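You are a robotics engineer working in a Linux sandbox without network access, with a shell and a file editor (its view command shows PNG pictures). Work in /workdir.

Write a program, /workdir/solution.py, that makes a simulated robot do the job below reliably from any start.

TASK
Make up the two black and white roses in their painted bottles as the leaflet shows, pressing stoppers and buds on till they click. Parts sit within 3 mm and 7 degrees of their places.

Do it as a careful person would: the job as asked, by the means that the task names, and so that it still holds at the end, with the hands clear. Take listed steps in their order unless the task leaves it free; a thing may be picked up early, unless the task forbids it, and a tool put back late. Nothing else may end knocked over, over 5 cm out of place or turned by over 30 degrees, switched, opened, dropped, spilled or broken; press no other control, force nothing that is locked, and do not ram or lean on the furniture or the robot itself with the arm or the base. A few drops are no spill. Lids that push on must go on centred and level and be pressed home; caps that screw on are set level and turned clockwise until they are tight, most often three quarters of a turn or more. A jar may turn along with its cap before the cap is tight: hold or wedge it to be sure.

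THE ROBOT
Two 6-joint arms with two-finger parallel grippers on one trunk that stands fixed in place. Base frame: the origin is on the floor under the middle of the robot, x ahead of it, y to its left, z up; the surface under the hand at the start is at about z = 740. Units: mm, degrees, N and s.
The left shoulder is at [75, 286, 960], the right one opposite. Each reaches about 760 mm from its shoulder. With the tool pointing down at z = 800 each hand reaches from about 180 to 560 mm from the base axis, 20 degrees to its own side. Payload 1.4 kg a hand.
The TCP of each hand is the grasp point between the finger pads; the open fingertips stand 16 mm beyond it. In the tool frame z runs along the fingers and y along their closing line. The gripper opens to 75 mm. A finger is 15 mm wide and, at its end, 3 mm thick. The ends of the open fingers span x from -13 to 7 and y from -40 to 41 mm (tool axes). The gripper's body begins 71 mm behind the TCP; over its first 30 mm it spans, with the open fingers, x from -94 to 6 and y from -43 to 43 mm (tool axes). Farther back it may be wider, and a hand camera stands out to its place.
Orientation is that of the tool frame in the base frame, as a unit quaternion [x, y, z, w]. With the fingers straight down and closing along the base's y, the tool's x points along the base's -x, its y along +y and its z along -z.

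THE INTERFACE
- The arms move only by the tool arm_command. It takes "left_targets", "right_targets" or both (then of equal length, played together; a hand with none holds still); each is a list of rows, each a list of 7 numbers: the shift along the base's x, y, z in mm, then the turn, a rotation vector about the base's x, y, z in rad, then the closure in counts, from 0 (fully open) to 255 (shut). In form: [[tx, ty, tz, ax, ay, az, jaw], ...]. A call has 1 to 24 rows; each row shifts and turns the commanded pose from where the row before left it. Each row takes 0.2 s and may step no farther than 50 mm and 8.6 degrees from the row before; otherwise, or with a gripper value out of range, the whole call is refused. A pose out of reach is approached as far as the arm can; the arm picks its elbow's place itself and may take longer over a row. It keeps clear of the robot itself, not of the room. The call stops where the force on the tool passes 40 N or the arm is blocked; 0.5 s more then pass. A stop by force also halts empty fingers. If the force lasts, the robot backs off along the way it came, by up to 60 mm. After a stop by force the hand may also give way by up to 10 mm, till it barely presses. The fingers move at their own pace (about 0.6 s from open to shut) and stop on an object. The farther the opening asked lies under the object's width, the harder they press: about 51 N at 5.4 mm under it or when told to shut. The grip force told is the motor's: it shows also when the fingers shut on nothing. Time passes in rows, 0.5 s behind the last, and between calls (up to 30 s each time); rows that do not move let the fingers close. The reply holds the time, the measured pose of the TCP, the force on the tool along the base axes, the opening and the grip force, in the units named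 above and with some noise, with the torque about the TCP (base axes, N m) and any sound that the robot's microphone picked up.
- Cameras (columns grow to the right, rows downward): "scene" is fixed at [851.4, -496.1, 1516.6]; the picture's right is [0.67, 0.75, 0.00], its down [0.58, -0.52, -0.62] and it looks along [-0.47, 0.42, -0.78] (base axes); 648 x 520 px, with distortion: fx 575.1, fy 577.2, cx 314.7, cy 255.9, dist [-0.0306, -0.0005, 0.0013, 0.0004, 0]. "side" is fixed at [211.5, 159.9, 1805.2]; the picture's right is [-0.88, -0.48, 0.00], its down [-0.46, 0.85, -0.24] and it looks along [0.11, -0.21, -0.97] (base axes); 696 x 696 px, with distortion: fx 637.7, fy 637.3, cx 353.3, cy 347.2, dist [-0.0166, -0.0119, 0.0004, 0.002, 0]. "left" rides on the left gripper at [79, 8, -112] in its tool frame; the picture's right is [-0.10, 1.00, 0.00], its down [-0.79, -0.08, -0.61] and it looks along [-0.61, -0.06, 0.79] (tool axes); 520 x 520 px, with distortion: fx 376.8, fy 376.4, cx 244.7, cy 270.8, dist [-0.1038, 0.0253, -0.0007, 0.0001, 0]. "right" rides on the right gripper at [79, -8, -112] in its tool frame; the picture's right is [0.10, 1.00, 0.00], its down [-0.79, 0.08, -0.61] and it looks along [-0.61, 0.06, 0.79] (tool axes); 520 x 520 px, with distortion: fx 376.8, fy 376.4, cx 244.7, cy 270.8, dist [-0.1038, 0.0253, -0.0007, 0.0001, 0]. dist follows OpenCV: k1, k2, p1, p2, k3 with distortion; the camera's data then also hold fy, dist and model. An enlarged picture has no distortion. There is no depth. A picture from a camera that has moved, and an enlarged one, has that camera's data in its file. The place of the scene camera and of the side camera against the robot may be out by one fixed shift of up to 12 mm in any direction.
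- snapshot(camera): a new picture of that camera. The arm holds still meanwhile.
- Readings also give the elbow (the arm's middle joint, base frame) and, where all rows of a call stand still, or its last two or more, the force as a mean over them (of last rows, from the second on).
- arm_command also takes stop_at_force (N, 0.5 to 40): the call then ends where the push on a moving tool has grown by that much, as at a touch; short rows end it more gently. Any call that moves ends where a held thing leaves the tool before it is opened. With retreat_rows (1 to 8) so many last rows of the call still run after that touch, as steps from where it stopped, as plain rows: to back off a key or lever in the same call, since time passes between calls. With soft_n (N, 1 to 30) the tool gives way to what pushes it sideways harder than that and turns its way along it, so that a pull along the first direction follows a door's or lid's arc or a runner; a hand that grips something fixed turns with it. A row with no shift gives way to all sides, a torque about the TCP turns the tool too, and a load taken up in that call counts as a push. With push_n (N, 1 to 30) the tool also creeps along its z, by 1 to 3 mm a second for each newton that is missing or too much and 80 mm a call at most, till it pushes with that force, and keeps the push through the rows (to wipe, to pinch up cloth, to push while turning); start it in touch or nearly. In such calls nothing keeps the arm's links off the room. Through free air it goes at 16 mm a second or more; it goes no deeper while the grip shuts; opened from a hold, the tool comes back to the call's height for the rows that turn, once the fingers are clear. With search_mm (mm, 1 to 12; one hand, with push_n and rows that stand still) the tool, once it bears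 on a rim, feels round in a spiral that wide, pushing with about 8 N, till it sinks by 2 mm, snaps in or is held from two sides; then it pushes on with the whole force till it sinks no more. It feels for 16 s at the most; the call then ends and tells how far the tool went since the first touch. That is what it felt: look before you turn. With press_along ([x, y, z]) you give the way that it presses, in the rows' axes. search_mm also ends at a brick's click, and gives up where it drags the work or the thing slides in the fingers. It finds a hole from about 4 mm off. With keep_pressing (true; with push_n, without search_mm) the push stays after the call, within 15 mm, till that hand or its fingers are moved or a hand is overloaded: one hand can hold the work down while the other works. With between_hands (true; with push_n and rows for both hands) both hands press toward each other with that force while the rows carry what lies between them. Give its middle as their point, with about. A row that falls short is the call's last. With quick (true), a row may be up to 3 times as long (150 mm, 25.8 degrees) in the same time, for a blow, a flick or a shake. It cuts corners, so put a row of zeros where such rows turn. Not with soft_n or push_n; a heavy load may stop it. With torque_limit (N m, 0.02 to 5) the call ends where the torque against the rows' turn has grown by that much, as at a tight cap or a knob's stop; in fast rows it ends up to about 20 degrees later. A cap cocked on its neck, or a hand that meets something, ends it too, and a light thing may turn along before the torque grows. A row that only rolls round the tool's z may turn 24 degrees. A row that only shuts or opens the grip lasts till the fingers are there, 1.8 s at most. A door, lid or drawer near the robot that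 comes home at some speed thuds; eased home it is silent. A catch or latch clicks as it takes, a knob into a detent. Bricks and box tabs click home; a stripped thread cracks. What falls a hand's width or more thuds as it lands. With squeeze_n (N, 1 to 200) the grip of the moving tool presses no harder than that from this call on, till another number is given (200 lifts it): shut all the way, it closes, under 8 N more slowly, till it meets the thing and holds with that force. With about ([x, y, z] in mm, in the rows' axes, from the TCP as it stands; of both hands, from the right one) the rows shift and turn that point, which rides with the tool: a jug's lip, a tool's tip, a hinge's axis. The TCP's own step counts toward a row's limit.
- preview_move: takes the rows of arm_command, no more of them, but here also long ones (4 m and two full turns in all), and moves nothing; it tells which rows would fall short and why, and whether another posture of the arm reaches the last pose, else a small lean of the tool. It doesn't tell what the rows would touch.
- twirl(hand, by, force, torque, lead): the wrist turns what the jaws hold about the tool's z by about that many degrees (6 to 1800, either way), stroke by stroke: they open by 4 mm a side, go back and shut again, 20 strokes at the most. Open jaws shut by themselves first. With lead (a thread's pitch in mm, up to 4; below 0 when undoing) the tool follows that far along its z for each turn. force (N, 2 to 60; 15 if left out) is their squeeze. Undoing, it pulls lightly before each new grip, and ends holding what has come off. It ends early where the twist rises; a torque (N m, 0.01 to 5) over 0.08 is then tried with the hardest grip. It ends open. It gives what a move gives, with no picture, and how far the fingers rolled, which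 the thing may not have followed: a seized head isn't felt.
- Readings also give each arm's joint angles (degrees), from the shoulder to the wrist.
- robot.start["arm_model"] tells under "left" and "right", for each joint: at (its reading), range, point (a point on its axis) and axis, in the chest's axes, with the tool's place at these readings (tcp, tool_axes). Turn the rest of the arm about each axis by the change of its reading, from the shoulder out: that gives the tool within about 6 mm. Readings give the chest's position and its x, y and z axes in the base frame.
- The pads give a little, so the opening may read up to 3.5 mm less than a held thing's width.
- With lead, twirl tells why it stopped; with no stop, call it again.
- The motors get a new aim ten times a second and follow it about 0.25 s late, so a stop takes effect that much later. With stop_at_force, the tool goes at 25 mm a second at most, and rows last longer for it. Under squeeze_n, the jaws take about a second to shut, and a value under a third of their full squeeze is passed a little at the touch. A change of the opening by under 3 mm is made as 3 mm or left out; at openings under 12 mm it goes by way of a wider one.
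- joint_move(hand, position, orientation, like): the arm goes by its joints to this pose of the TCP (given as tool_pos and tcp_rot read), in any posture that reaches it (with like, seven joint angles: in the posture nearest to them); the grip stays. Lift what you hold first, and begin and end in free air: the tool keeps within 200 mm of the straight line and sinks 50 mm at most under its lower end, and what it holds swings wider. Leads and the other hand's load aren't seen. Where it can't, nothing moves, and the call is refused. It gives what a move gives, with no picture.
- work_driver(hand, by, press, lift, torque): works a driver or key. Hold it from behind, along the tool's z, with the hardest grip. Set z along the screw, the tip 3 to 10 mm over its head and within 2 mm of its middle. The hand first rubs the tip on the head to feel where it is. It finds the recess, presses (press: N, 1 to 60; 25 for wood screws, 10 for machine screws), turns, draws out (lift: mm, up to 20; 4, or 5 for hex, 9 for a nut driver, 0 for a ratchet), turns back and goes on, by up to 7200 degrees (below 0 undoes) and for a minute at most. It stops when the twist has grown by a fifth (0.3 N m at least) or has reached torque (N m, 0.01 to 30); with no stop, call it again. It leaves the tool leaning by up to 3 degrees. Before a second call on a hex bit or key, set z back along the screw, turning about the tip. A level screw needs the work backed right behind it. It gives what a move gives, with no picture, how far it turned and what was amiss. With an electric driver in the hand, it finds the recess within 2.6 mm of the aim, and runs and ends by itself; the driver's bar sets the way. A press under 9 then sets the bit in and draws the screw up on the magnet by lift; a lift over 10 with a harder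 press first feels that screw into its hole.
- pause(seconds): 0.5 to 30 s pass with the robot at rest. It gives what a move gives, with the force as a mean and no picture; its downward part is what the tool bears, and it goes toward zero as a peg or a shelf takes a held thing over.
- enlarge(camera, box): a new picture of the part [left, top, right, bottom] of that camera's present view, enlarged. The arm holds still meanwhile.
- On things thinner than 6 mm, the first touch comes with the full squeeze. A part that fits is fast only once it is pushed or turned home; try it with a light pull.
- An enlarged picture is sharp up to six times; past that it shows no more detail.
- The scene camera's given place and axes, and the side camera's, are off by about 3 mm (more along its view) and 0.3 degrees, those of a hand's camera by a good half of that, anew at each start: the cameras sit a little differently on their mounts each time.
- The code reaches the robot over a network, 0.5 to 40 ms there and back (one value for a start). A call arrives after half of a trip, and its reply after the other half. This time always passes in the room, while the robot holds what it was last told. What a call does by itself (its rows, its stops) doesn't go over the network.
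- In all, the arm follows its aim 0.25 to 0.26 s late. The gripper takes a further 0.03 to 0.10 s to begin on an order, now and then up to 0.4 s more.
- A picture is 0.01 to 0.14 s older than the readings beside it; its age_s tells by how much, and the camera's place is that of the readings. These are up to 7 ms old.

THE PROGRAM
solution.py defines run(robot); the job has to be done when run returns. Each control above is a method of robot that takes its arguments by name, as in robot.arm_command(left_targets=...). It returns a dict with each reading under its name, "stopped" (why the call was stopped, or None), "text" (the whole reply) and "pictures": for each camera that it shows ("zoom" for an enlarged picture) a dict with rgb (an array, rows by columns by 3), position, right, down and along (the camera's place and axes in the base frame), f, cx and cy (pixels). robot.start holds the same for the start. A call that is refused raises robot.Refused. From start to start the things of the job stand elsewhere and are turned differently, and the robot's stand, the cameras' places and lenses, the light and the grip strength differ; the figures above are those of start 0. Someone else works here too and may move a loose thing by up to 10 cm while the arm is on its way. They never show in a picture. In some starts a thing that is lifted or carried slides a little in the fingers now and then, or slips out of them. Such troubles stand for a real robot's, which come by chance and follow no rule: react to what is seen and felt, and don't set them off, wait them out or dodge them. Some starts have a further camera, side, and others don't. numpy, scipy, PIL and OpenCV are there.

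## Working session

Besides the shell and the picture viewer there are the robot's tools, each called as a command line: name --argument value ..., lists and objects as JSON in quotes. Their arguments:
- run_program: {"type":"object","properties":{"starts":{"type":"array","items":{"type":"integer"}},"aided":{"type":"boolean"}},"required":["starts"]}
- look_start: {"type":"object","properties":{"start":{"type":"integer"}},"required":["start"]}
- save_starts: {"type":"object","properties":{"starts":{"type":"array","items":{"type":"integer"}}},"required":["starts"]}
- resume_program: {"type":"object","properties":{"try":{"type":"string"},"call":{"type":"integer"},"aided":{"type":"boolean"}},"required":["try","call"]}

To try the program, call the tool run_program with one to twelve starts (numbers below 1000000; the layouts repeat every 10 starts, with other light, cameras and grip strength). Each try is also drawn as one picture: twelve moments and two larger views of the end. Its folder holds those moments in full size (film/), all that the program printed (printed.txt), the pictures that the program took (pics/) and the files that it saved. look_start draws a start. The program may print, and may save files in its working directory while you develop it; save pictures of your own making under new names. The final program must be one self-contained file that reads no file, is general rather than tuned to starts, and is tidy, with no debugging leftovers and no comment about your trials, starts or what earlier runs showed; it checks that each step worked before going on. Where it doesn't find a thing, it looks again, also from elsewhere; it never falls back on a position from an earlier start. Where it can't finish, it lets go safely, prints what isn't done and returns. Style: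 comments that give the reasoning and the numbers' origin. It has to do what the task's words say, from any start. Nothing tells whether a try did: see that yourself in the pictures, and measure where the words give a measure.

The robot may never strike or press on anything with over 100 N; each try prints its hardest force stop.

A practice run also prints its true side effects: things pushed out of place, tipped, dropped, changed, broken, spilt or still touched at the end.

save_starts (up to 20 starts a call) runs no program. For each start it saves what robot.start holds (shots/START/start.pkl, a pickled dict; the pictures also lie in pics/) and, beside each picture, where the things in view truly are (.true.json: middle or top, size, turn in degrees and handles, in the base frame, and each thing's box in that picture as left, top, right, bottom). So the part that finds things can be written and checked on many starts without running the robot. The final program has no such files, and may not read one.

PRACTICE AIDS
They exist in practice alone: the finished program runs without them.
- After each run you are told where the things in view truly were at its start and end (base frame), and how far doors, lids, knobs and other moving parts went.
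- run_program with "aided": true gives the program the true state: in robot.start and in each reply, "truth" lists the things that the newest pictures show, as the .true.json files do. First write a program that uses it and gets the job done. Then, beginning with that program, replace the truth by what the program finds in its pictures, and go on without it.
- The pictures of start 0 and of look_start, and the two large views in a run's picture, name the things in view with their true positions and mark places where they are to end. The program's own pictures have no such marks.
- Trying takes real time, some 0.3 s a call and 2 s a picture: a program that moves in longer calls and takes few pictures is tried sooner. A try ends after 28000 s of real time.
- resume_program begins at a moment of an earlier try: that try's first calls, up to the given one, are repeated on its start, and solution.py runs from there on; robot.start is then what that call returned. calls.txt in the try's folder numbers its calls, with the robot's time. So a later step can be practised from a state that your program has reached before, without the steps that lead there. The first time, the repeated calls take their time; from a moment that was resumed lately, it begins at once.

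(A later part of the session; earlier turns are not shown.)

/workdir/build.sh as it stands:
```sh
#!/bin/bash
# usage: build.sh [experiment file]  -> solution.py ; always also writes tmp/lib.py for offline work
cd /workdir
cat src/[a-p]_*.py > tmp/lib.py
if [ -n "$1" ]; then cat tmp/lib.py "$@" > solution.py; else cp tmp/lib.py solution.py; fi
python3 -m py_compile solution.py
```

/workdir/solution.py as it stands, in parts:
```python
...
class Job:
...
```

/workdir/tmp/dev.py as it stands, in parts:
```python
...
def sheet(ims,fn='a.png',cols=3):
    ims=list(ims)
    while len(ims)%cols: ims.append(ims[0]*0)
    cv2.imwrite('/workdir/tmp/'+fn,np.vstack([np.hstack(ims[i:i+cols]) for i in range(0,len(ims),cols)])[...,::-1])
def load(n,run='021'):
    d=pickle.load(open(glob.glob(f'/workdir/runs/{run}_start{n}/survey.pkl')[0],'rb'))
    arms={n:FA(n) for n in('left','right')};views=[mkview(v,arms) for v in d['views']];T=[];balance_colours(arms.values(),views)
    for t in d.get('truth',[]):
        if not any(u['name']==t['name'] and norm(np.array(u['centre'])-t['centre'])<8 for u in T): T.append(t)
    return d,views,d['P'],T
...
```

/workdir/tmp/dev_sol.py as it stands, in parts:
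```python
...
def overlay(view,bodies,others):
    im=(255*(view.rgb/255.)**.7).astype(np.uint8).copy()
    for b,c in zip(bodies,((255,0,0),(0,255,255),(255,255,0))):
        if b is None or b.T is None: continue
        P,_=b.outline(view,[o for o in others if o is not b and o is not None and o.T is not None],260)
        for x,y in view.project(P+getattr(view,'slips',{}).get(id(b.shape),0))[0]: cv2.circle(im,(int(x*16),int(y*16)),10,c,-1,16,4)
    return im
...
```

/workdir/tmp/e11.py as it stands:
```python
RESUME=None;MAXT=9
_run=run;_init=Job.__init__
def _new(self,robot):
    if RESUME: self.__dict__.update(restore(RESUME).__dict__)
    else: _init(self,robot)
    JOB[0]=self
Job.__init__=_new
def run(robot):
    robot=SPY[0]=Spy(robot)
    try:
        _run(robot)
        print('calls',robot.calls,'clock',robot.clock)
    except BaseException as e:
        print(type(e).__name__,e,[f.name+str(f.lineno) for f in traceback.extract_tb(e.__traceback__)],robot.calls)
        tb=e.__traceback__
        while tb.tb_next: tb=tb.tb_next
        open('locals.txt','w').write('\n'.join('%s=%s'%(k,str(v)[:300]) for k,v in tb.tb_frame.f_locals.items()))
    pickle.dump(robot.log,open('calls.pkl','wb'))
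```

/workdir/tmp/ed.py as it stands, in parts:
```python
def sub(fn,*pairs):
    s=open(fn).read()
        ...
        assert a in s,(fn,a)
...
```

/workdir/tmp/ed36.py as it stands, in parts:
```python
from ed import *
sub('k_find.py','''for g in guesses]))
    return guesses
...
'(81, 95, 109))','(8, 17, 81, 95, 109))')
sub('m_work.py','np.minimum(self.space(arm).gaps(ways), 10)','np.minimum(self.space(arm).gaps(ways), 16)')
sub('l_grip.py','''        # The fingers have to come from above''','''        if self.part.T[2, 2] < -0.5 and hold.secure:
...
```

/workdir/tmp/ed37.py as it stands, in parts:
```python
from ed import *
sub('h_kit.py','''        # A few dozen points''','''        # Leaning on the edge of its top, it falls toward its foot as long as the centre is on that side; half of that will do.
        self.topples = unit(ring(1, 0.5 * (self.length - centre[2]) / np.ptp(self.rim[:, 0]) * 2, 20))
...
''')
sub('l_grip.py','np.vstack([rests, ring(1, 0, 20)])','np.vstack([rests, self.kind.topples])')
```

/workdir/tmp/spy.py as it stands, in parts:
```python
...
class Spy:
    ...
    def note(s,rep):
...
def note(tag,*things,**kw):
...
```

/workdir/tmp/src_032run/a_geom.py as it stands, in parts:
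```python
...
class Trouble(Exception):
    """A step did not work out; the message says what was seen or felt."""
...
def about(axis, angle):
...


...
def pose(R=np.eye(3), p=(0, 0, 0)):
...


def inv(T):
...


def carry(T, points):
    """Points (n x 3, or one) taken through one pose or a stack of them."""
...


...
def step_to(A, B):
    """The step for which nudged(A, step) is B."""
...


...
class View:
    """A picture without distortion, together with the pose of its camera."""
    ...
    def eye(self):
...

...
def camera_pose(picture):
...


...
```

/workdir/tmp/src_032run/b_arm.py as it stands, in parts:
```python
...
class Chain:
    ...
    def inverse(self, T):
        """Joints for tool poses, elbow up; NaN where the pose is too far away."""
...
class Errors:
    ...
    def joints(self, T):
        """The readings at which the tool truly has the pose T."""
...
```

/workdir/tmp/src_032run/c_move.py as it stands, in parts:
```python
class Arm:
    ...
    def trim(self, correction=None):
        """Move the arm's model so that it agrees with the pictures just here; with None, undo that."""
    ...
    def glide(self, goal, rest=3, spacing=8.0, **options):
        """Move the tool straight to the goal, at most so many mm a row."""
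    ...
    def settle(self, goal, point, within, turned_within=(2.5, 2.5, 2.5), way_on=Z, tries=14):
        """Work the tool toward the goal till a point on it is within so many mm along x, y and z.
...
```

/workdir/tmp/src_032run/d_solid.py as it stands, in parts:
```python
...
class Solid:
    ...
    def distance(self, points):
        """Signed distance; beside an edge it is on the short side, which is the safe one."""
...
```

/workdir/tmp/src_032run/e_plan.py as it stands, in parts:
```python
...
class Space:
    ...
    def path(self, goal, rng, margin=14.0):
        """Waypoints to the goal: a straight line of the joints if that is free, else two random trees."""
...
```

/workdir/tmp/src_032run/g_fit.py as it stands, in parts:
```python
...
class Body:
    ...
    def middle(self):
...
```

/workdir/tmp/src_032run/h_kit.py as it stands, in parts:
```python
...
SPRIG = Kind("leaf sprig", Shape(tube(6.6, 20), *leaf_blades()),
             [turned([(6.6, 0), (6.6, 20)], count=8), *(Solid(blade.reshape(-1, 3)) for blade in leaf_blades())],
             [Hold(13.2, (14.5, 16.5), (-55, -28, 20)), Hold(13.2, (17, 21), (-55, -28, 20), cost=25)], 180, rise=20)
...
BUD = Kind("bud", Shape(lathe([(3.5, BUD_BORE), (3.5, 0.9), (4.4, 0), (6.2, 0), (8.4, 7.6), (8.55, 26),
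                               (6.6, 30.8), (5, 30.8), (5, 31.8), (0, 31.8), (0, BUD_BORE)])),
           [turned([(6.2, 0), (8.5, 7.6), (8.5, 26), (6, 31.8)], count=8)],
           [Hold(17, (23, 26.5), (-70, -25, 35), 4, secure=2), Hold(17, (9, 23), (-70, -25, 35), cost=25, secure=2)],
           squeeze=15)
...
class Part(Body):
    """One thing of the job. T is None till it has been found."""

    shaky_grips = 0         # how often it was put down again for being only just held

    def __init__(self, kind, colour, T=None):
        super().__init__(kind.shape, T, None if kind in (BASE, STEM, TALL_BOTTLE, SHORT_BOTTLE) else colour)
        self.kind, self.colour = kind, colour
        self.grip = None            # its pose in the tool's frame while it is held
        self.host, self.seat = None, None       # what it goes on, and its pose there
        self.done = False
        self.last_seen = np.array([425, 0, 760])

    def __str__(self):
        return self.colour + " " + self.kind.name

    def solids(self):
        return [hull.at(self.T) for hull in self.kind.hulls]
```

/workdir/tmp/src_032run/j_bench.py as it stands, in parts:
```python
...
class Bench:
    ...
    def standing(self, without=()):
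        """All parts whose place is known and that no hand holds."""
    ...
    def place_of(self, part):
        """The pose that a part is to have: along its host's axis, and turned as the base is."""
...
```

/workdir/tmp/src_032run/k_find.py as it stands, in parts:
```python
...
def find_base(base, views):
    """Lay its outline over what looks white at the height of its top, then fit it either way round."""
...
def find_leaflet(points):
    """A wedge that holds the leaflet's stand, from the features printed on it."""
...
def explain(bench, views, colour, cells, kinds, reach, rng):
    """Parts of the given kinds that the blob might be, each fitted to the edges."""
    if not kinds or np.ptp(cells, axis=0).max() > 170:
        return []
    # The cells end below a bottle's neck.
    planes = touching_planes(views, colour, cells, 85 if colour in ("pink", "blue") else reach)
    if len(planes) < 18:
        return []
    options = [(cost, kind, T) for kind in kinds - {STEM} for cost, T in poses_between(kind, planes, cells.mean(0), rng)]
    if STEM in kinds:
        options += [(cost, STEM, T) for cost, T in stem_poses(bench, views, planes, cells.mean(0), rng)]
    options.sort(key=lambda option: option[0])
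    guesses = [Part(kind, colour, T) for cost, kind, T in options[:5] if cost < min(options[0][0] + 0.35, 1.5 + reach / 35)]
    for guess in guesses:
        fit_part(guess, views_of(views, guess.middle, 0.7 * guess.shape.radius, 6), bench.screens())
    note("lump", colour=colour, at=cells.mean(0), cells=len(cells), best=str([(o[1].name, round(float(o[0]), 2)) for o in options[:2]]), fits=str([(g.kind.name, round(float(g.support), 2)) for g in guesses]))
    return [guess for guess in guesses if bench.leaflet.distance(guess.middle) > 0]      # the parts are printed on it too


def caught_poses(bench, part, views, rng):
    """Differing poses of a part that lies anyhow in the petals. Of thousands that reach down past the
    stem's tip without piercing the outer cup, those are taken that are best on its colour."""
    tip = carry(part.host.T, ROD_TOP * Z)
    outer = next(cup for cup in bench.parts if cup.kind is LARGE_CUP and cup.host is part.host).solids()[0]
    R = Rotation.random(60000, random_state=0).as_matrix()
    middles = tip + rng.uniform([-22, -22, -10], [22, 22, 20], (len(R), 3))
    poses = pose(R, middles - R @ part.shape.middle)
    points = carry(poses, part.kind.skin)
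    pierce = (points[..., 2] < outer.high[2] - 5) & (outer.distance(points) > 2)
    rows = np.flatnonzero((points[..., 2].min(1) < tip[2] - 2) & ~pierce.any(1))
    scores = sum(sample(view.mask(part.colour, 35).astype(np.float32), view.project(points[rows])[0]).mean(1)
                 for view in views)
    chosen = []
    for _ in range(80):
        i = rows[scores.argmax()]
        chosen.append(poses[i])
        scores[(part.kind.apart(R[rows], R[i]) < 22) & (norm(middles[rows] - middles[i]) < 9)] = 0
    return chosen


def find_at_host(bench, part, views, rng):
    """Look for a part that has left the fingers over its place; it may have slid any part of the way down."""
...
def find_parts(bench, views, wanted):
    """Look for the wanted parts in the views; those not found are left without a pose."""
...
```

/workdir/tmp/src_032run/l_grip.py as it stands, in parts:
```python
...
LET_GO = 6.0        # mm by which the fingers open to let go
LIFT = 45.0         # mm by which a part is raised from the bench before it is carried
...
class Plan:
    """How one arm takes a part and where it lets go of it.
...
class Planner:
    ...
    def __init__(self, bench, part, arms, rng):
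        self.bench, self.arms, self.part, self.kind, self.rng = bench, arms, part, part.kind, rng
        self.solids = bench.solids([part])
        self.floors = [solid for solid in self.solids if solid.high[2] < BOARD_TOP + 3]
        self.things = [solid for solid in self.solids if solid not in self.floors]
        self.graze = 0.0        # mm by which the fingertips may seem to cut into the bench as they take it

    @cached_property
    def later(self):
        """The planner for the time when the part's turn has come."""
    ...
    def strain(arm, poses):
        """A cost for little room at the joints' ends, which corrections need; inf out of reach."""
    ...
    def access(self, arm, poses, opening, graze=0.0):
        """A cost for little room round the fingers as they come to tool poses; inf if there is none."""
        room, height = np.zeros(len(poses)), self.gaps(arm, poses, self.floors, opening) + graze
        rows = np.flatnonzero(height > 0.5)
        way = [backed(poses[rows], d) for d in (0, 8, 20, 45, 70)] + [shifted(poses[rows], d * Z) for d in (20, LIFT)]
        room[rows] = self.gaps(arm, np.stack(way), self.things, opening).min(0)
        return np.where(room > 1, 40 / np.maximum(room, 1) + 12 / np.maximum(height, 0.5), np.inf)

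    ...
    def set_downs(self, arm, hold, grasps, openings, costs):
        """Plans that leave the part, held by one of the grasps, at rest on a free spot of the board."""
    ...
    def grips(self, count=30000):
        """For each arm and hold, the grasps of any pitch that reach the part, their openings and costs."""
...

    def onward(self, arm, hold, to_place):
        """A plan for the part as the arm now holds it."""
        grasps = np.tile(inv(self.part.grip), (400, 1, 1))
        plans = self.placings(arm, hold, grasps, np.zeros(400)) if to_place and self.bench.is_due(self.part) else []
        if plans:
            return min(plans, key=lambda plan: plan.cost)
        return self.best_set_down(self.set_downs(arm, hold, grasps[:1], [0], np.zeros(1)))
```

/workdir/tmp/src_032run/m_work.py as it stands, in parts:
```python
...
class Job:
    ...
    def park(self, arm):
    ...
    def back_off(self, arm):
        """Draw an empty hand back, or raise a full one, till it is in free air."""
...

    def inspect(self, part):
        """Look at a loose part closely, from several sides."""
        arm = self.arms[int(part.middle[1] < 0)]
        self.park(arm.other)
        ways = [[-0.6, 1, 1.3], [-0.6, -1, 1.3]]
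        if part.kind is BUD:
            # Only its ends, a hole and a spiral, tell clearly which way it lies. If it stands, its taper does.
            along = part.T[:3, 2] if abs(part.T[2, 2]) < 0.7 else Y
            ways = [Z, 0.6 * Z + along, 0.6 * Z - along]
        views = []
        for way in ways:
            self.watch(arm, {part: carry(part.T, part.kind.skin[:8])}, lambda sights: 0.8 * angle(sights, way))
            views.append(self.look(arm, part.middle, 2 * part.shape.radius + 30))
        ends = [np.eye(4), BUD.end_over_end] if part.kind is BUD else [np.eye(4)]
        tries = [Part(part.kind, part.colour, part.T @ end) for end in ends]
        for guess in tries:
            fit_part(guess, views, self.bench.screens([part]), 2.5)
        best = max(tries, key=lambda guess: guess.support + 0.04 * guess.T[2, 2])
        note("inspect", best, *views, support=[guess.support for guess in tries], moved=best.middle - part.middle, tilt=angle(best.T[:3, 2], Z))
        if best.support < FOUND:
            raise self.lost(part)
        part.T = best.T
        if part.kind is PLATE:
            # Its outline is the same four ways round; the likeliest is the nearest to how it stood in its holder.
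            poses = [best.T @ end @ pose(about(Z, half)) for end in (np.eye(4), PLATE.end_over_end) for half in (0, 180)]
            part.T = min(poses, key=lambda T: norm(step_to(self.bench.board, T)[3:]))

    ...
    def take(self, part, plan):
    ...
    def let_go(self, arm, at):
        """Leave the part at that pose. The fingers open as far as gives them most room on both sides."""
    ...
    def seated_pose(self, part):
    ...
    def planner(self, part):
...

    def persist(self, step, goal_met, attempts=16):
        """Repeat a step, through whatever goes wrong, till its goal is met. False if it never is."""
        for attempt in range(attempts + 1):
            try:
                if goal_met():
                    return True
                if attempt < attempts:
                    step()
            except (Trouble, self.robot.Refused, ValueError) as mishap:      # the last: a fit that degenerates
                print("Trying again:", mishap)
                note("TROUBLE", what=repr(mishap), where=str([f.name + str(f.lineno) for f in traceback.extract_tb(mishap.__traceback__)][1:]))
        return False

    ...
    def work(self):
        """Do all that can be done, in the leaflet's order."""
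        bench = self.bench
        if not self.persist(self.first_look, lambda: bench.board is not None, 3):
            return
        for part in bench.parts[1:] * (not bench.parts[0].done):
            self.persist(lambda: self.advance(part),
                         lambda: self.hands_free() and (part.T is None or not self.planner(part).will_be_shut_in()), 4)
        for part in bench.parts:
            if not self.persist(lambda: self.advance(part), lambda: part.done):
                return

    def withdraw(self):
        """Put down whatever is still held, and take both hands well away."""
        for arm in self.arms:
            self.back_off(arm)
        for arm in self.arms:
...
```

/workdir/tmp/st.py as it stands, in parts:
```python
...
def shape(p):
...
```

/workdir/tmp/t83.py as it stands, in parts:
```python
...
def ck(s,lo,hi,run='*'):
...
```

```bash
cd /workdir && grep -n "def look" -A32 src/c_move.py; grep -n "class View" -A45 src/a_geom.py; ls runs/032_start175/pics | sort -n | tail -8; cat runs/032_start175/pics/$(ls runs/032_start175/pics | sort -n | grep json | tail -1); grep -n "def " src/b_arm.py src/f_calib.py
```

```text
248:    def look(self, point=None, width=None):
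249-        """A picture from the hand's camera: all of it, or so many mm wide round a point."""
250-        T = self.tool @ self.errors.mount
251-        if point is None:
252-            picture = self.robot.snapshot(camera=self.name)["pictures"][self.name]
253-        else:
254-            lens, seen = self.lens, carry(inv(T), point)
255-            flat = seen[:2] / seen[2]
256-            middle = lens["f"] * flat * (1 + lens["dist"][0] * flat @ flat) + [lens["cx"], lens["cy"]]
257-            size = np.array(lens["rgb"].shape[1::-1])
258-            # Past six times an enlargement shows no more detail.
259-            half = int(np.clip(lens["f"] * width / seen[2] / 2, size.min() / 12, size.min() / 2 - 2))
260-            middle = np.clip(middle, half, size - half - 1).astype(int)
261-            corners = [int(c) for c in (*(middle - half), *(middle + half))]
262-            picture = self.robot.enlarge(camera=self.name, box=corners)["pictures"]["zoom"]
263-        return View(picture, T, self)
264-
123:class View:
124-    """A picture without distortion, together with the pose of its camera."""
125-
126-    def __init__(self, picture, T, arm):
127-        self.K = np.array([[picture["f"], 0, picture["cx"]],
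128-                           [0, picture.get("fy", picture["f"]), picture["cy"]], [0, 0, 1.0]])
129-        self.rgb = np.ascontiguousarray(picture["rgb"], np.uint8)
130-        if "dist" in picture:
131-            self.rgb = cv2.undistort(self.rgb, self.K, np.asarray(picture["dist"], float))
132-        self.T, self.f = T, self.K[0, 0]
133-        self.size = np.array(self.rgb.shape[1::-1])
134-        self.arm, self.q = arm, arm.q
135-        self.screens = arm.solids()     # bodies of the robot that stand in this view
136-        self.doubt = 0.8                # mm that it may be off sideways, as calibration leaves it
137-
138-    @property
139-    def eye(self):
140-        return self.T[:3, 3]
141-
142-    def project(self, points):
143-        """Pixels and depths of world points."""
144-        p = (points - self.eye) @ self.T[:3, :3] @ self.K.T
145-        return p[..., :2] / np.maximum(p[..., 2:], 1.0), p[..., 2]
146-
147-    def rays(self, pixels):
148-        ones = np.ones(np.shape(pixels)[:-1] + (1,))
149-        return np.concatenate([pixels, ones], -1) @ np.linalg.inv(self.K).T @ self.T[:3, :3].T
150-
151-    def on_plane(self, pixels, z):
152-        rays = self.rays(pixels)
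153-        return self.eye + rays * (z - self.eye[2]) / np.minimum(rays[..., 2:], -1e-6)
154-
155-    def inside(self, pixels, margin=2):
156-        return ((pixels >= margin) & (pixels < self.size - 1 - margin)).all(-1)
157-
158-    def cover(self, solids):
159-        """A mask of the pixels that the solids cover."""
160-        mask = np.zeros(self.rgb.shape[:2], np.uint8)
161-        for solid in solids:
162-            pixels, depth = self.project(solid.corners)
163-            if (depth > 5).sum() >= 3:
164-                outline = cv2.convexHull(np.clip(pixels[depth > 5], -1e4, 1e4).astype(np.float32))
165-                cv2.fillConvexPoly(mask, outline.round().astype(np.int32), 1)
166-        return mask
167-
168-    @cached_property
983_zoom.json
983_zoom.png
992_zoom.json
992_zoom.png
994_zoom.json
994_zoom.png
997_zoom.json
997_zoom.png
{"position": [508.5, 224.9, 1120.5], "right": [0.7165, -0.5064, 0.4799], "down": [-0.666, -0.2919, 0.6865], "along": [-0.2075, -0.8114, -0.5464], "f": 1189.9, "cx": 347.1, "cy": 535.1, "age_s": 0.141}src/b_arm.py:21:    def __init__(self, side, base=np.zeros(6), links=np.zeros(3)):
src/b_arm.py:26:    def frames(self, q):
src/b_arm.py:41:    def forward(self, q):
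src/b_arm.py:44:    def jacobian(self, q, point=None):
src/b_arm.py:50:    def inverse(self, T):
src/b_arm.py:86:    def __init__(self, side, mount, values=MEAN):
src/b_arm.py:91:    def bend(self, q):
src/b_arm.py:102:    def tool(self, q):
src/b_arm.py:105:    def joints(self, T):
src/f_calib.py:11:def feature_tracks(views):
src/f_calib.py:24:    def root(node):
src/f_calib.py:55:def flat_patch(points, slope, tolerance, within):
src/f_calib.py:70:def adjust(arms, views, tracks):
src/f_calib.py:137:def balance_colours(arms, views):
```

```bash
cd /workdir/tmp && ls ../runs/032_start175/pics | wc -l; ls ../runs/032_start175/pics | grep json | sort -n | tail -4; grep -c "enlarge\|snapshot" ../runs/032_start175/calls.txt; cat > t162.py <<'E'
from t83 import *
import resource,tracemalloc
(job,_),=ck(175,928,928,'032');p=next(p for p in job.bench.parts if not p.done)
fs=sorted(glob.glob('/workdir/runs/032_start175/pics/*_zoom.json'),key=lambda f:int(os.path.basename(f).split('_')[0]))[-3:]
import json
arm=job.arms[0];views=[]
for f in fs:
    pic=json.load(open(f));pic['rgb']=cv2.imread(f[:-4]+'png')[...,::-1]
    tool=camera_pose(pic)@inv(arm.given_mount);arm.q=arm.ideal.inverse(tool);arm.trim()
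    views.append(View(pic,arm.tool@arm.errors.mount,arm));print(f,arm.q)
tracemalloc.start();t=time.time()
find_at_host(job.bench,p,views,job.rng);print(p,p.T is not None and p.middle,time.time()-t,tracemalloc.get_traced_memory()[1]/1e6)
sheet([cv2.resize(overlay(v,[p],job.bench.standing([p])),(420,420)) for v in views])
E
python3 t162.py
```

```text
486
983_zoom.json
992_zoom.json
994_zoom.json
997_zoom.json
239
/workdir/runs/032_start175/pics/992_zoom.json [ 28.12   4.42  98.73  29.27  95.85 -32.39]
/workdir/runs/032_start175/pics/994_zoom.json [ 54.35  37.43  65.34  69.62 143.18 -84.97]
/workdir/runs/032_start175/pics/997_zoom.json [ 21.62  19.03  72.97  62.92  70.13 -97.06]
   0    0.0 at host black bud support=[0.34,0.22,0.32,0.24,0.25,0.27,0.44,0.53] seen=[0.4,0.63,0.56] off=[-0.2,0.1,6.5] tilt=34.7 axis=[3.4,-4.6,8.2] 
black bud [492.16  89.73 986.33] 20.111283540725708 1376.478413
```

View /workdir/tmp/a.png

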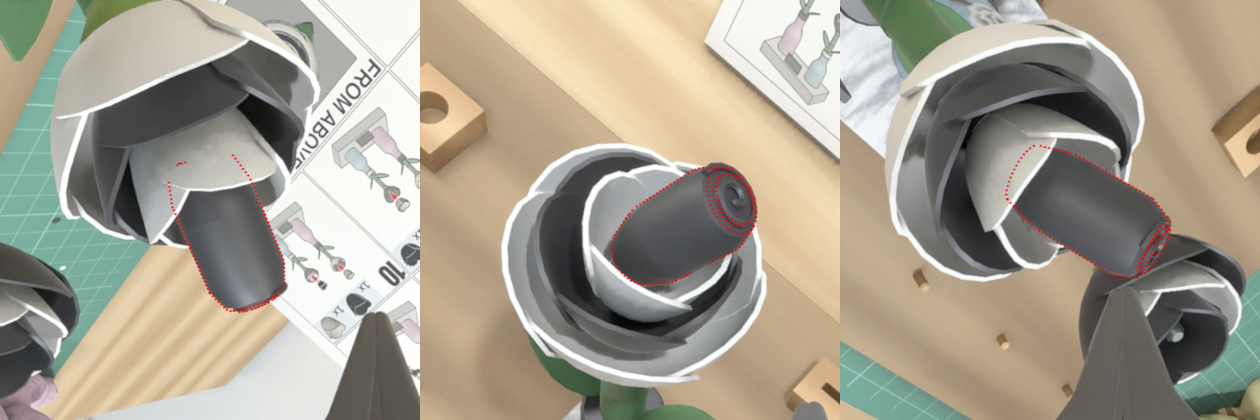

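```bash
cd /workdir/src && PYTHONPATH=../tmp python3 - <<'E'
from ed import *
sub('k_find.py','''    points = carry(poses, part.kind.skin)
    pierce = (points[..., 2] < outer.high[2] - 5) & (outer.distance(points) > 2)
''','''    points = carry(poses, part.kind.skin)
    beyond = np.stack([outer.distance(points[:, n]) for n in range(points.shape[1])], 1)       # a little at a time
    pierce = (points[..., 2] < outer.high[2] - 5) & (beyond > 2)
''')
sub('k_find.py','''    return [guess for guess in guesses if bench.leaflet.distance(guess.middle) > 0]      # the parts are printed on it too
''','''    # The parts are printed on the leaflet too. Its ends are only roughly known, so a find near them counts.
    return [guess for guess in guesses if bench.leaflet.distance(guess.middle + np.outer([-70, 0, 70], Y)).max() > 0]
''')
E
cd .. && ./build.sh tmp/spy.py tmp/e11.py && cd tmp && python3 t162.py | tail -2; cat > t163.py <<'E'
from t83 import *
import tracemalloc
import dev
def peak(name,f):
    tracemalloc.start();t=time.time()
    try: r=f()
    except Trouble as e: r=e
    print(name,'%.0f MB %.0f s'%(tracemalloc.get_traced_memory()[1]/1e6,time.time()-t));tracemalloc.stop();return r
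d,views,P,T=load(183,'032')
dev.note=lambda *a,**k:None
b=Bench();find_base(b.base,views);b.board,b.leaflet=b.base.T,find_leaflet(P)
peak('find',lambda:find_parts(b,views,b.parts));print([str(p) for p in b.parts if p.T is None],b.parts[1].middle, b.leaflet.distance(b.parts[1].middle+np.outer([-70,0,70],Y)))
for s,name in((178,'calyx'),(173,'sprig'),(176,'calyx')):
    for job,c in ck(s,0,2000,'032'):
        p=next(p for p in job.bench.parts if not p.done)
        if name in str(p) and p.T is not None and p.grip is None:
            peak('%d %d plan'%(s,c),job.planner(p).plan);pl=job.planner(p);peak('grips',lambda:[pl.set_downs(*g) for g in pl.grips(250000)]);break
E
python3 t163.py 2>&1 | grep -v "^ *0 "
```

```text
   0    0.0 at host black bud support=[0.34,0.22,0.32,0.24,0.25,0.27,0.44,0.53] seen=[0.4,0.63,0.56] off=[-0.2,0.1,6.5] tilt=34.7 axis=[3.4,-4.6,8.2] 
black bud [492.16  89.73 986.33] 18.928715467453003 164.021201
find 160 MB 95 s
[] [728.88 285.04 797.53] [-1.16 -3.83 61.16]
178 702 plan 373 MB 16 s
grips 373 MB 9 s
173 381 plan 371 MB 26 s
grips 371 MB 8 s
176 653 plan 32 MB 2 s
grips 373 MB 13 s
```

```bash
cd /workdir && for f in runs/0{26,27,29,31,32}_start*/log.txt; do grep -B1 -H -E "TROUBLE.*(slipped|slid in)" $f | grep -v "^--" | paste - - | grep -v FORCED | sed -e 's/.*runs\/\(0.._start[0-9]*\)\/log.txt:/\1/' -e "s/what=Trouble//" -e "s/[0-9]*'[],]//g" -e "s/'<lambda>//; s/'//g" | cut -c1-170; done; echo; python3 - <<'E'
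import glob,pickle,numpy as np
# end turn of the sprigs in all natural runs
out=[]
for d in sorted(glob.glob('/workdir/runs/0[23][1-9]_start*')):
    try: log=pickle.load(open(d+'/calls.pkl','rb'))
    except Exception: continue
    S={}
    for n,k,rep in log:
        for t in rep.get('truth') or []:
            if t['name']=='leaf sprig' and t['centre'][2]>870 and t['centre'][2]<905: S[t['centre'][2]>890]=t['yaw']
    if len(log)>900: out.append((d.split('/')[-1][:3]+':'+d.split('start')[-1],[round(abs(abs(v)-90)) for v in S.values()]))
print(' '.join('%s%s'%o for o in out).replace(', ',','))
E
```

```text
026_start661012 1827.3 TROUBLE  (the black bud slipped out of the fingers) where=[ advance take glide go play mind_load 
026_start69 243  419.7 TROUBLE  (the blue bottle slipped out of the fingers) where=[ advance put_in move go play mind_load 
027_start731364 2503.7 TROUBLE  (the white bud slipped out of the fingers) where=[ advance take glide go play mind_load 
029_start1401040 1736.5 TROUBLE  (the white medium cup slipped out of the fingers) where=[ advance put_in move go play mind_load 
029_start141 783 1315.5 TROUBLE  (the black large cup slid in the fingers to where it is thinner) where=[ advance put_in move go play mind_load 
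029_start141 784 1317.2 TROUBLE  (the black large cup slipped out of the fingers) where=[ advance back_off glide go play mind_load 
031_start150 365  630.0 TROUBLE  (the blue bottle slid in the fingers to where it is thinner) where=[ advance take glide go play mind_load 
031_start153 866 1530.1 TROUBLE  (the black medium cup slid in the fingers to where it is thinner) where=[ advance put_in enter line_up settle play mind_load 
031_start153 867 1532.0 TROUBLE  (the black medium cup slipped out of the fingers) where=[ advance back_off glide go play mind_load 
031_start155 214  399.0 TROUBLE  (the pink bottle slipped out of the fingers) where=[ advance put_in move go play mind_load 
031_start158 682 1152.5 TROUBLE  (the green calyx slipped out of the fingers) where=[ advance set_aside move go play mind_load 
031_start1631213 2070.2 TROUBLE  (the black bud slipped out of the fingers) where=[ advance put_in enter relax play mind_load 
031_start1711087 1852.7 TROUBLE  (the white bud slipped out of the fingers) where=[ advance take glide go play mind_load 
032_start170 964 1787.4 TROUBLE  (the white large cup slid in the fingers to where it is thinner) where=[ advance lift glide go play mind_load 
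032_start170 965 1789.6 TROUBLE  (the white large cup slipped out of the fingers) where=[ advance back_off glide go play mind_load 
032_start1701361 2660.9 TROUBLE  (the black small cup slipped out of the fingers) where=[ advance lift glide go play mind_load 
032_start176 890 1643.8 TROUBLE  (the green calyx slipped out of the fingers) where=[ advance shuffle glide go play mind_load 
032_start178 140  281.5 TROUBLE  (the pink bottle slipped out of the fingers) where=[ advance set_aside move go play mind_load 

025:50[1,2] 025:51[4,1] 025:55[] 025:56[1,1] 025:57[15,6] 025:59[2,1] 026:53[1,0] 026:56[0,0] 026:60[0,1] 026:61[0,0] 026:62[1,1] 026:63[2,1] 026:64[1,1] 026:65[0,0] 026:66[0,1] 026:67[1,0] 026:68[2,1] 026:69[1,0] 027:70[0,1] 027:71[0,0] 027:72[0,0] 027:73[3,0] 027:74[0,0] 027:75[0,0] 027:76[2,1] 027:77[1,2] 027:78[1,0] 027:79[0,2] 027:82[0,0] 027:83[3,1] 028:90[] 029:140[1,1] 029:141[1,0] 029:142[1,1] 029:143[1,0] 029:144[0,0] 029:145[1,1] 029:146[0,0] 029:147[1,0] 029:149[1,0] 029:151[0,1] 029:161[1,1] 031:150[0,1] 031:152[0,4] 031:153[0,0] 031:154[1,1] 031:155[0,0] 031:156[0,1] 031:157[0,0] 031:159[1,0] 031:163[0,0] 031:165[0,1] 031:171[0,1] 032:170[22,0] 032:172[1,1] 032:173[1,1] 032:174[2,2] 032:176[1,1] 032:177[1,41] 032:178[0,1] 032:179[1,0] 032:181[0,1] 032:183[] 032:188[0,0]
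```

```bash
cd /workdir/src && sed -n 140,158p c_move.py && PYTHONPATH=../tmp python3 - <<'E'
from ed import *
sub('l_grip.py','''as they take it

    @cached_property''','''as they take it
        self.rises = (20, LIFT)         # mm over the grasp at which the hand has to be clear as well

    @cached_property''')
sub('l_grip.py','''for d in (20, LIFT)]''','''for d in self.rises]''')
sub('l_grip.py','''    def onward(self, arm, hold, to_place):''','''    def twist(self, by):
        """A plan that turns a part on its stem by so many degrees, or by as much of that as there is room for."""
        self.rises = ()
        grips = list(self.grips(100000))
        for share in (1, 0.5, 0.25):
            way, plans = self.part.T @ pose(about(Z, np.linspace(0, share * by, 4)[1:])), []
            for arm, hold, grasps, openings, costs in grips:
                costs = costs + np.max([self.strain(arm, tools) + self.access(arm, tools, hold.width + LET_GO)
                                        for tools in way[:, None] @ grasps], 0)
                plans += [Plan(costs[i], arm, hold, grasps[i], openings[i], way[-1]) for i in np.flatnonzero(costs < np.inf)]
            if plans:
                return min(plans, key=lambda plan: plan.cost)
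        raise Trouble("no grip can turn the %s" % self.part)

    def onward(self, arm, hold, to_place):''')
sub('m_work.py','''    def inspect(self, part):
        """Look at a loose part closely, from several sides."""
        arm = self.arms[int(part.middle[1] < 0)]
        self.park(arm.other)
        ways = [[-0.6, 1, 1.3], [-0.6, -1, 1.3]]
        if part.kind is BUD:
            # Only its ends, a hole and a spiral, tell clearly which way it lies. If it stands, its taper does.
            along = part.T[:3, 2] if abs(part.T[2, 2]) < 0.7 else Y
            ways = [Z, 0.6 * Z + along, 0.6 * Z - along]
''','''    def inspect(self, part):
        """Look at a part closely, from several sides."""
        arm = self.arms[int(part.middle[1] < 0)]
        self.park(arm.other)
        ways, changes = [[-0.6, 1, 1.3], [-0.6, -1, 1.3]], [np.eye(4)]
        if part.kind is BUD:
            # Only its ends, a hole and a spiral, tell clearly which way it lies. If it stands, its taper does.
            along = part.T[:3, 2] if abs(part.T[2, 2]) < 0.7 else Y
            ways, changes = [Z, 0.6 * Z + along, 0.6 * Z - along], [np.eye(4), BUD.end_over_end]
        elif part.done:
            # It is under the petals, and may have been turned any way.
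            ways, changes = [[-1, 0, 0.8], [-0.3, arm.side, 0.9]], pose(about(Z, np.arange(0, 180, 12)))
''')
sub('m_work.py','''        ends = [np.eye(4), BUD.end_over_end] if part.kind is BUD else [np.eye(4)]
        tries = [Part(part.kind, part.colour, part.T @ end) for end in ends]
''','''        tries = [Part(part.kind, part.colour, part.T @ change) for change in changes]
''')
sub('m_work.py','''    def persist(self, step, goal_met, attempts=16):''','''    def turn_back(self, sprig):
        """Look at a sprig once more, and turn it on its stem if its leaves have been pushed round."""
        for arm in self.arms:
            self.back_off(arm)
        sprig.T = self.bench.place_of(sprig)
        self.inspect(sprig)
        off = step_to(sprig.T, self.seated_pose(sprig))[5]
        note("turned", sprig, off=off)
        sprig.in_line = abs(off) < 4.5       # 7 degrees are allowed, and the pictures tell it to about 2
        if sprig.in_line:
            return
        plan = self.plan = self.planner(sprig).twist(off)
        arm, change = plan.arm, inv(sprig.T) @ plan.goal
        note("plan", sprig, arm=arm.name, pitch=np.degrees(np.arctan2(plan.grasp[2, 0], -plan.grasp[2, 2])), cost=plan.cost, by=step_to(sprig.T, plan.goal)[5])
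        self.take(sprig, plan)
        goal = arm.tool @ sprig.grip @ change
        try:
            arm.glide(goal @ inv(sprig.grip), 2, spacing=4)
            arm.settle(goal @ inv(sprig.grip), sprig.grip[:3, 3], 1.5, (3, 3, 1.5), tries=5)
        finally:
            if arm.held:
                self.let_go(arm, goal)

    def persist(self, step, goal_met, attempts=16):''')
sub('m_work.py','''lambda: part.done):
                return

''','''lambda: part.done):
                return
        # Nothing but friction keeps a sprig from turning, and whatever falls on its leaves does that.
        for sprig in [part for part in bench.parts if part.kind is SPRIG]:
            sprig.done = self.persist(lambda: self.turn_back(sprig), lambda: sprig.in_line, 7)

''')
sub('h_kit.py','''    shaky_grips = 0         # how often it was put down again for being only just held
''','''    shaky_grips = 0         # how often it was put down again for being only just held
    in_line = False         # of a sprig: whether its leaves were seen to lie right at the very end
''')
E
cd .. && ./build.sh tmp/spy.py tmp/e11.py && cd tmp && cat > t164.py <<'E'
from t83 import *
import dev
for s in (177,173,178):
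    job,c=ck(s,0,3000,'032')[-1];b=job.bench
    for p in b.parts:
        if not p.done: p.T,p.done,p.grip=b.place_of(p),True,None
    for sp in b.parts[5:7]:
        for off in (10,-41,80):
            sp.T=b.place_of(sp)@pose(about(Z,off));t=time.time();by=step_to(sp.T,job.seated_pose(sp))[5]
            try:
                pl=job.planner(sp).twist(by);T=sp.T@pl.grasp
                print(s,sp.middle.round(),off,'by %.0f'%step_to(sp.T,pl.goal)[5],pl.arm.name,'pitch %d'%np.degrees(np.arctan2(pl.grasp[2,0],-pl.grasp[2,2])),'cost %.0f'%pl.cost,pl.opening,pl.hold.heights,'y',T[:3,1],pl.arm.errors.joints(T).round(),'%.0fs'%(time.time()-t))
            except Trouble as e: print(s,off,e)
        sp.T=b.place_of(sp)
E
python3 t164.py
```

```text
        path = np.array(path)
        ways, lags = np.clip(np.diff(path, axis=0, prepend=[self.q]) / 0.1, -1, 1), self.lags(path)
        leads = ways * np.where(ways > 0, lags[:, 1], lags[:, 0])
        return self.play([self.q + leads[0], *(path + leads)], rest, **options)

    def line_to(self, goal, start=None, spacing=8.0):
        """The postures along the straight line of the tool to the goal."""
        start = self.tool if start is None else start
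        step = step_to(start, goal)
        count = int(max(norm(step[:3]) / spacing, norm(step[3:]) / 3)) + 1
        return self.errors.joints(nudged(start, np.linspace(0, 1, count + 1)[1:, None] * step))

    def glide(self, goal, rest=3, spacing=8.0, **options):
        """Move the tool straight to the goal, at most so many mm a row."""
        path = self.line_to(goal, spacing=spacing)
        if np.isnan(path).any():
            raise Trouble("the %s arm cannot reach that far" % self.name)
        return self.go(path, rest, **options)
Still running in the background as job /tmp/bash_jobs.1000/8e10bfd0a593 (pid 16922).
```

```bash
cat /tmp/bash_jobs.1000/8e10bfd0a593/stdout | tail -22; cat /tmp/bash_jobs.1000/8e10bfd0a593/stderr | tail; top -bn1 | head -12
```

```text
        path = np.array(path)
        ways, lags = np.clip(np.diff(path, axis=0, prepend=[self.q]) / 0.1, -1, 1), self.lags(path)
        leads = ways * np.where(ways > 0, lags[:, 1], lags[:, 0])
        return self.play([self.q + leads[0], *(path + leads)], rest, **options)

    def line_to(self, goal, start=None, spacing=8.0):
        """The postures along the straight line of the tool to the goal."""
        start = self.tool if start is None else start
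        step = step_to(start, goal)
        count = int(max(norm(step[:3]) / spacing, norm(step[3:]) / 3)) + 1
        return self.errors.joints(nudged(start, np.linspace(0, 1, count + 1)[1:, None] * step))

    def glide(self, goal, rest=3, spacing=8.0, **options):
        """Move the tool straight to the goal, at most so many mm a row."""
        path = self.line_to(goal, spacing=spacing)
        if np.isnan(path).any():
            raise Trouble("the %s arm cannot reach that far" % self.name)
        return self.go(path, rest, **options)

top - 08:13:41 up 1 day,  4:35,  0 users,  load average: 1.55, 1.13, 0.74
Tasks: 84 total, 2 running, 82 sleep, 0 d-sleep, 0 stopped, 0 zombie
%Cpu(s): 51.2 us,  2.4 sy,  0.0 ni, 43.9 id,  0.0 wa,  0.0 hi,  0.0 si,  2.4 st 
MiB Mem :   3984.7 total,   2309.9 free,    752.8 used,   1197.3 buff/cache     
MiB Swap:      0.0 total,      0.0 free,      0.0 used.   3231.9 avail Mem 

  PID USER      PR  NI    VIRT    RES    SHR S  %CPU  %MEM     TIME+ COMMAND
16931 agent     20   0  707888 402644  46000 R  99.1   9.9  10:32.22 python3.13
16898 root      20   0       0      0      0 I   5.0   0.0   0:16.70 kdamond.0
    1 root      10 -10   67944  15876   9992 S   0.0   0.4  10:06.89 process_a+
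    2 root      20   0       0      0      0 S   0.0   0.0   0:00.03 kthreadd
    3 root      20   0       0      0      0 S   0.0   0.0   0:00.00 pool_work+
```

```bash
kill -- -$(cat /tmp/bash_jobs.1000/8e10bfd0a593/pid); cd /workdir/tmp && sed -i 's/for s in (177,173,178)/for s in map(int,sys.argv[1:])/; s/for off in (10,-41,80)/for off in (15,-41)/' t164.py && (timeout 200 python3 -u t164.py 177 & timeout 200 python3 -u t164.py 173; wait)
```

```text
177 [431.  -8. 903.] 15 by -15 left pitch -80 cost 46 20.2 (14.5, 16.5) y [-0.24  0.97  0.  ] [ 58.  32. 114. -24. 162.  28.] 42s
173 [482.  90. 902.] 15 by -15 left pitch -81 cost 44 20.2 (14.5, 16.5) y [-0.25  0.97  0.  ] [ 43.  27. 129. -48. 147.  15.] 43s
173 [482.  90. 902.] -41 by 41 left pitch -81 cost 44 20.2 (14.5, 16.5) y [0.66 0.75 0.  ] [ 17.  23. 142. -64.  66.  -3.] 36s
177 [431.  -8. 903.] -41 by 41 left pitch -83 cost 43 20.2 (14.5, 16.5) y [0.67 0.74 0.  ] [ 38.  23. 142. -67.  87.   0.] 39s
173 [481. -12. 883.] 15 by -15 left pitch -83 cost 42 20.2 (14.5, 16.5) y [-0.25  0.97 -0.01] [ 53.  41. 108. -37. 156.  21.] 42s
177 [ 431. -110.  884.] 15 by -15 left pitch -81 cost 53 20.2 (14.5, 16.5) y [-0.24  0.97 -0.  ] [ 64.  50.  83.  -2. 167.  38.] 43s
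173 [481. -12. 883.] -41 by 41 left pitch -77 cost 51 20.2 (14.5, 16.5) y [ 0.49  0.87 -0.02] [ 38.  29. 129. -54.  98.   4.] 43s
177 [ 431. -110.  884.] -41 by 41 left pitch -78 cost 49 20.2 (14.5, 16.5) y [ 0.59  0.81 -0.  ] [ 52.  34. 121. -51. 107.   4.] 46s
```

```bash
cd /workdir && ls runs/032_start177/ck | sort -n | tail -3; grep attempt runs/032_start177/log.txt | tail -3; sed -i 's/grips = list(self.grips(100000))/grips = list(self.grips())/' src/l_grip.py; cat tmp/e13.py 2>/dev/null | head -5
```

```text
1248.pkl
1303.pkl
1334.pkl
1248 2295.2 attempt black bud 
1303 2386.4 attempt white bud 
1334 2453.9 attempt white bud 
RESUME='/workdir/runs/029_start148/ck/717.pkl';MAXT=9
_run=run;_init=Job.__init__
def _new(self,robot):
    if RESUME: self.__dict__.update(restore(RESUME).__dict__)
    else: _init(self,robot)
```

```bash
cd /workdir && sed "s#^RESUME=None#RESUME='/workdir/runs/032_start177/ck/1334.pkl'#" tmp/e11.py > tmp/e17.py && cat >> tmp/e17.py <<'E'
_tb=Job.turn_back;FIRST=[1]
def tb(self,sp):
    if FIRST[0] and sp is self.bench.parts[5]:
        FIRST[0]=0;old=self.seated_pose;self.seated_pose=lambda p: old(p)@pose(about(Z,-25))
        try:_tb(self,sp)
        finally: del self.seated_pose
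    else:_tb(self,sp)
Job.turn_back=tb
E
./build.sh tmp/spy.py tmp/e17.py && python3 tmp/lint.py solution.py | head
```

```text
unused local blue in shades
unused local names in mask
unused local tool in solids
unused local centre in turned
unused local count in turned
unused local gap in finger_solids
unused local side in finger_solids
unused local d in finger_solids
unused local thick in finger_solids
unused local gap in hand_spheres
```

resume_program --try "032_start177" --call 1334 --aided true

```text
start 177: the program ran to its end; ended at 2848 s after 137 calls; force stops 0; side effects: none; picture: runs/033_start177/film.png
truly, at the start (base frame, mm): bud bottle middle [574.0, 47.0, 806.0], turned 179.0 degrees; leaf sprig middle [596.0, 228.0, 755.0], turned -177.0 degrees; stem sleeve middle [406.0, -203.0, 763.0], turned -9.0 degrees; calyx middle [265.0, 135.0, 745.0], turned -1.0 degrees; large petal cup middle [344.0, -335.0, 762.0], turned 136.0 degrees; medium petal cup middle [369.0, 183.0, 762.0], turned 17.0 degrees; small petal cup middle [526.0, -128.0, 761.0], turned 125.0 degrees; bud bottle middle [525.0, -215.0, 796.0], turned -90.0 degrees; leaf sprig middle [645.0, -407.0, 754.0], turned -39.0 degrees; stem sleeve middle [485.0, 230.0, 763.0], turned 119.0 degrees; calyx middle [327.0, -168.0, 754.0], turned 36.0 degrees; large petal cup middle [430.0, 265.0, 762.0], turned -90.0 degrees; medium petal cup middle [598.0, -265.0, 756.0], turned -115.0 degrees; small petal cup middle [294.0, -25.0, 761.0], turned -55.0 degrees; name plate middle [545.0, -55.0, 772.0], turned -90.0 degrees; stopper stem middle [525.0, 185.0, 809.0], turned -90.0 degrees
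truly, at the end (base frame, mm): bud bottle middle [432.0, -3.0, 818.0], turned 116.0 degrees; leaf sprig middle [432.0, -3.0, 902.0], turned 89.0 degrees; stem sleeve middle [434.0, -107.0, 902.0], turned 9.0 degrees; calyx middle [433.0, -3.0, 941.0], turned -117.0 degrees; large petal cup middle [433.0, -3.0, 959.0], turned -103.0 degrees; medium petal cup middle [433.0, -3.0, 965.0], turned 16.0 degrees; small petal cup middle [432.0, -3.0, 971.0], turned 42.0 degrees; bud bottle middle [434.0, -107.0, 808.0], turned -17.0 degrees; leaf sprig middle [434.0, -107.0, 882.0], turned 92.0 degrees; stem sleeve middle [433.0, -3.0, 922.0], turned 52.0 degrees; calyx middle [434.0, -107.0, 921.0], turned -34.0 degrees; large petal cup middle [434.0, -107.0, 939.0], turned 125.0 degrees; medium petal cup middle [434.0, -107.0, 945.0], turned 66.0 degrees; small petal cup middle [434.0, -107.0, 951.0], turned -112.0 degrees; name plate middle [392.0, -55.0, 781.0], turned -90.0 degrees; stopper stem middle [432.0, -3.0, 920.0], turned -85.0 degrees
Both roses are made up.
calls 1471 clock 2848.0
```

```bash
cd /workdir; sed -n '/check white bud/,$p' runs/033_start177/log.txt | cut -c1-190; ls runs/033_start177/ov | tail -12 | tr '\n' ' '
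```

```text
1387 2545.2 check white bud off=[-0.5,0.4,0.1,1.3,0.6,-0.0] tilt=1.2 
1393 2560.1 inspect green leaf sprig support=[0.68,0.68,0.67,0.68,0.12,0.12,0.12,0.15,0.14,0.14,0.14,0.15,0.23,0.69,0.69] moved=[1.4,0.7,-1.4] tilt=1.0 #8
1393 2560.1 turned green leaf sprig off=-24.2 
1393 2560.1 plan green leaf sprig arm=left pitch=-82.0 cost=61.4 by=-24.2 
1398 2600.1 approach green leaf sprig support=0.58 seen=[0.73] moved=[0.6,1.2,-0.0,-0.3,-1.5,0.1] #9
1400 2604.0 at grasp  miss=[-0.0,-0.4,-0.0,0.2,-0.2,0.4] 
1401 2606.9 shut  gap=12.0 grip=18.4 
1411 2630.3 inspect green leaf sprig support=[0.2,0.13,0.14,0.12,0.12,0.14,0.14,0.18,0.19,0.19,0.17,0.72,0.72,0.71,0.72] moved=[0.6,0.9,-1.0] tilt=0.3 #10
1411 2630.3 turned green leaf sprig off=35.6 
1411 2630.3 plan green leaf sprig arm=left pitch=-80.7 cost=64.4 by=35.6 
1416 2664.5 approach green leaf sprig support=0.7 seen=[0.74] moved=[0.4,0.1,0.1,-1.0,-1.2,0.6] #11
1419 2669.6 at grasp  miss=[-0.0,-0.6,0.6,0.6,0.6,-0.0] 
1420 2672.3 shut  gap=12.2 grip=11.9 
1430 2696.9 inspect green leaf sprig support=[0.69,0.69,0.69,0.16,0.15,0.12,0.13,0.15,0.14,0.13,0.14,0.15,0.17,0.68,0.69] moved=[0.7,0.3,-0.3] tilt=0.6 #12
1430 2696.9 turned green leaf sprig off=0.9 
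1434 2707.3 inspect green leaf sprig support=[0.16,0.67,0.68,0.67,0.67,0.67,0.17,0.17,0.15,0.14,0.15,0.14,0.13,0.14,0.15] moved=[-0.3,-1.3,-2.5] tilt=1.2 #13
1434 2707.3 turned green leaf sprig off=-41.4 
1434 2707.3 plan green leaf sprig arm=left pitch=-77.4 cost=119.0 by=-41.4 
1438 2742.3 approach green leaf sprig support=0.68 seen=[0.67] moved=[0.5,-0.1,0.1,1.0,-1.4,0.4] #14
1440 2746.2 at grasp  miss=[0.2,-0.4,-0.1,0.9,0.1,0.6] 
1441 2748.9 shut  gap=11.7 grip=9.1 
1456 2782.9 inspect green leaf sprig support=[0.66,0.16,0.09,0.09,0.12,0.11,0.14,0.15,0.15,0.16,0.17,0.22,0.67,0.67,0.67] moved=[0.6,-1.8,-1.3] tilt=0.5 #15
1456 2782.9 turned green leaf sprig off=15.6 
1456 2782.9 plan green leaf sprig arm=right pitch=-81.3 cost=69.3 by=15.6 
1459 2817.1 approach green leaf sprig support=0.61 seen=[0.71] moved=[1.7,-0.4,-0.8,-0.2,-1.0,-0.3] #16
1460 2819.6 at grasp  miss=[0.2,-1.0,0.3,-0.3,-0.1,-0.1] 
1461 2822.9 shut  gap=12.2 grip=12.2 
1470 2841.6 inspect green leaf sprig support=[0.64,0.66,0.64,0.64,0.1,0.11,0.12,0.15,0.12,0.15,0.14,0.15,0.18,0.55,0.64] moved=[1.1,-0.8,-2.2] tilt=0.8 #17
1470 2841.6 turned green leaf sprig off=-2.2 
012.jpg 012.pkl 013.jpg 013.pkl 014.jpg 014.pkl 015.jpg 015.pkl 016.jpg 016.pkl 017.jpg 017.pkl 
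```

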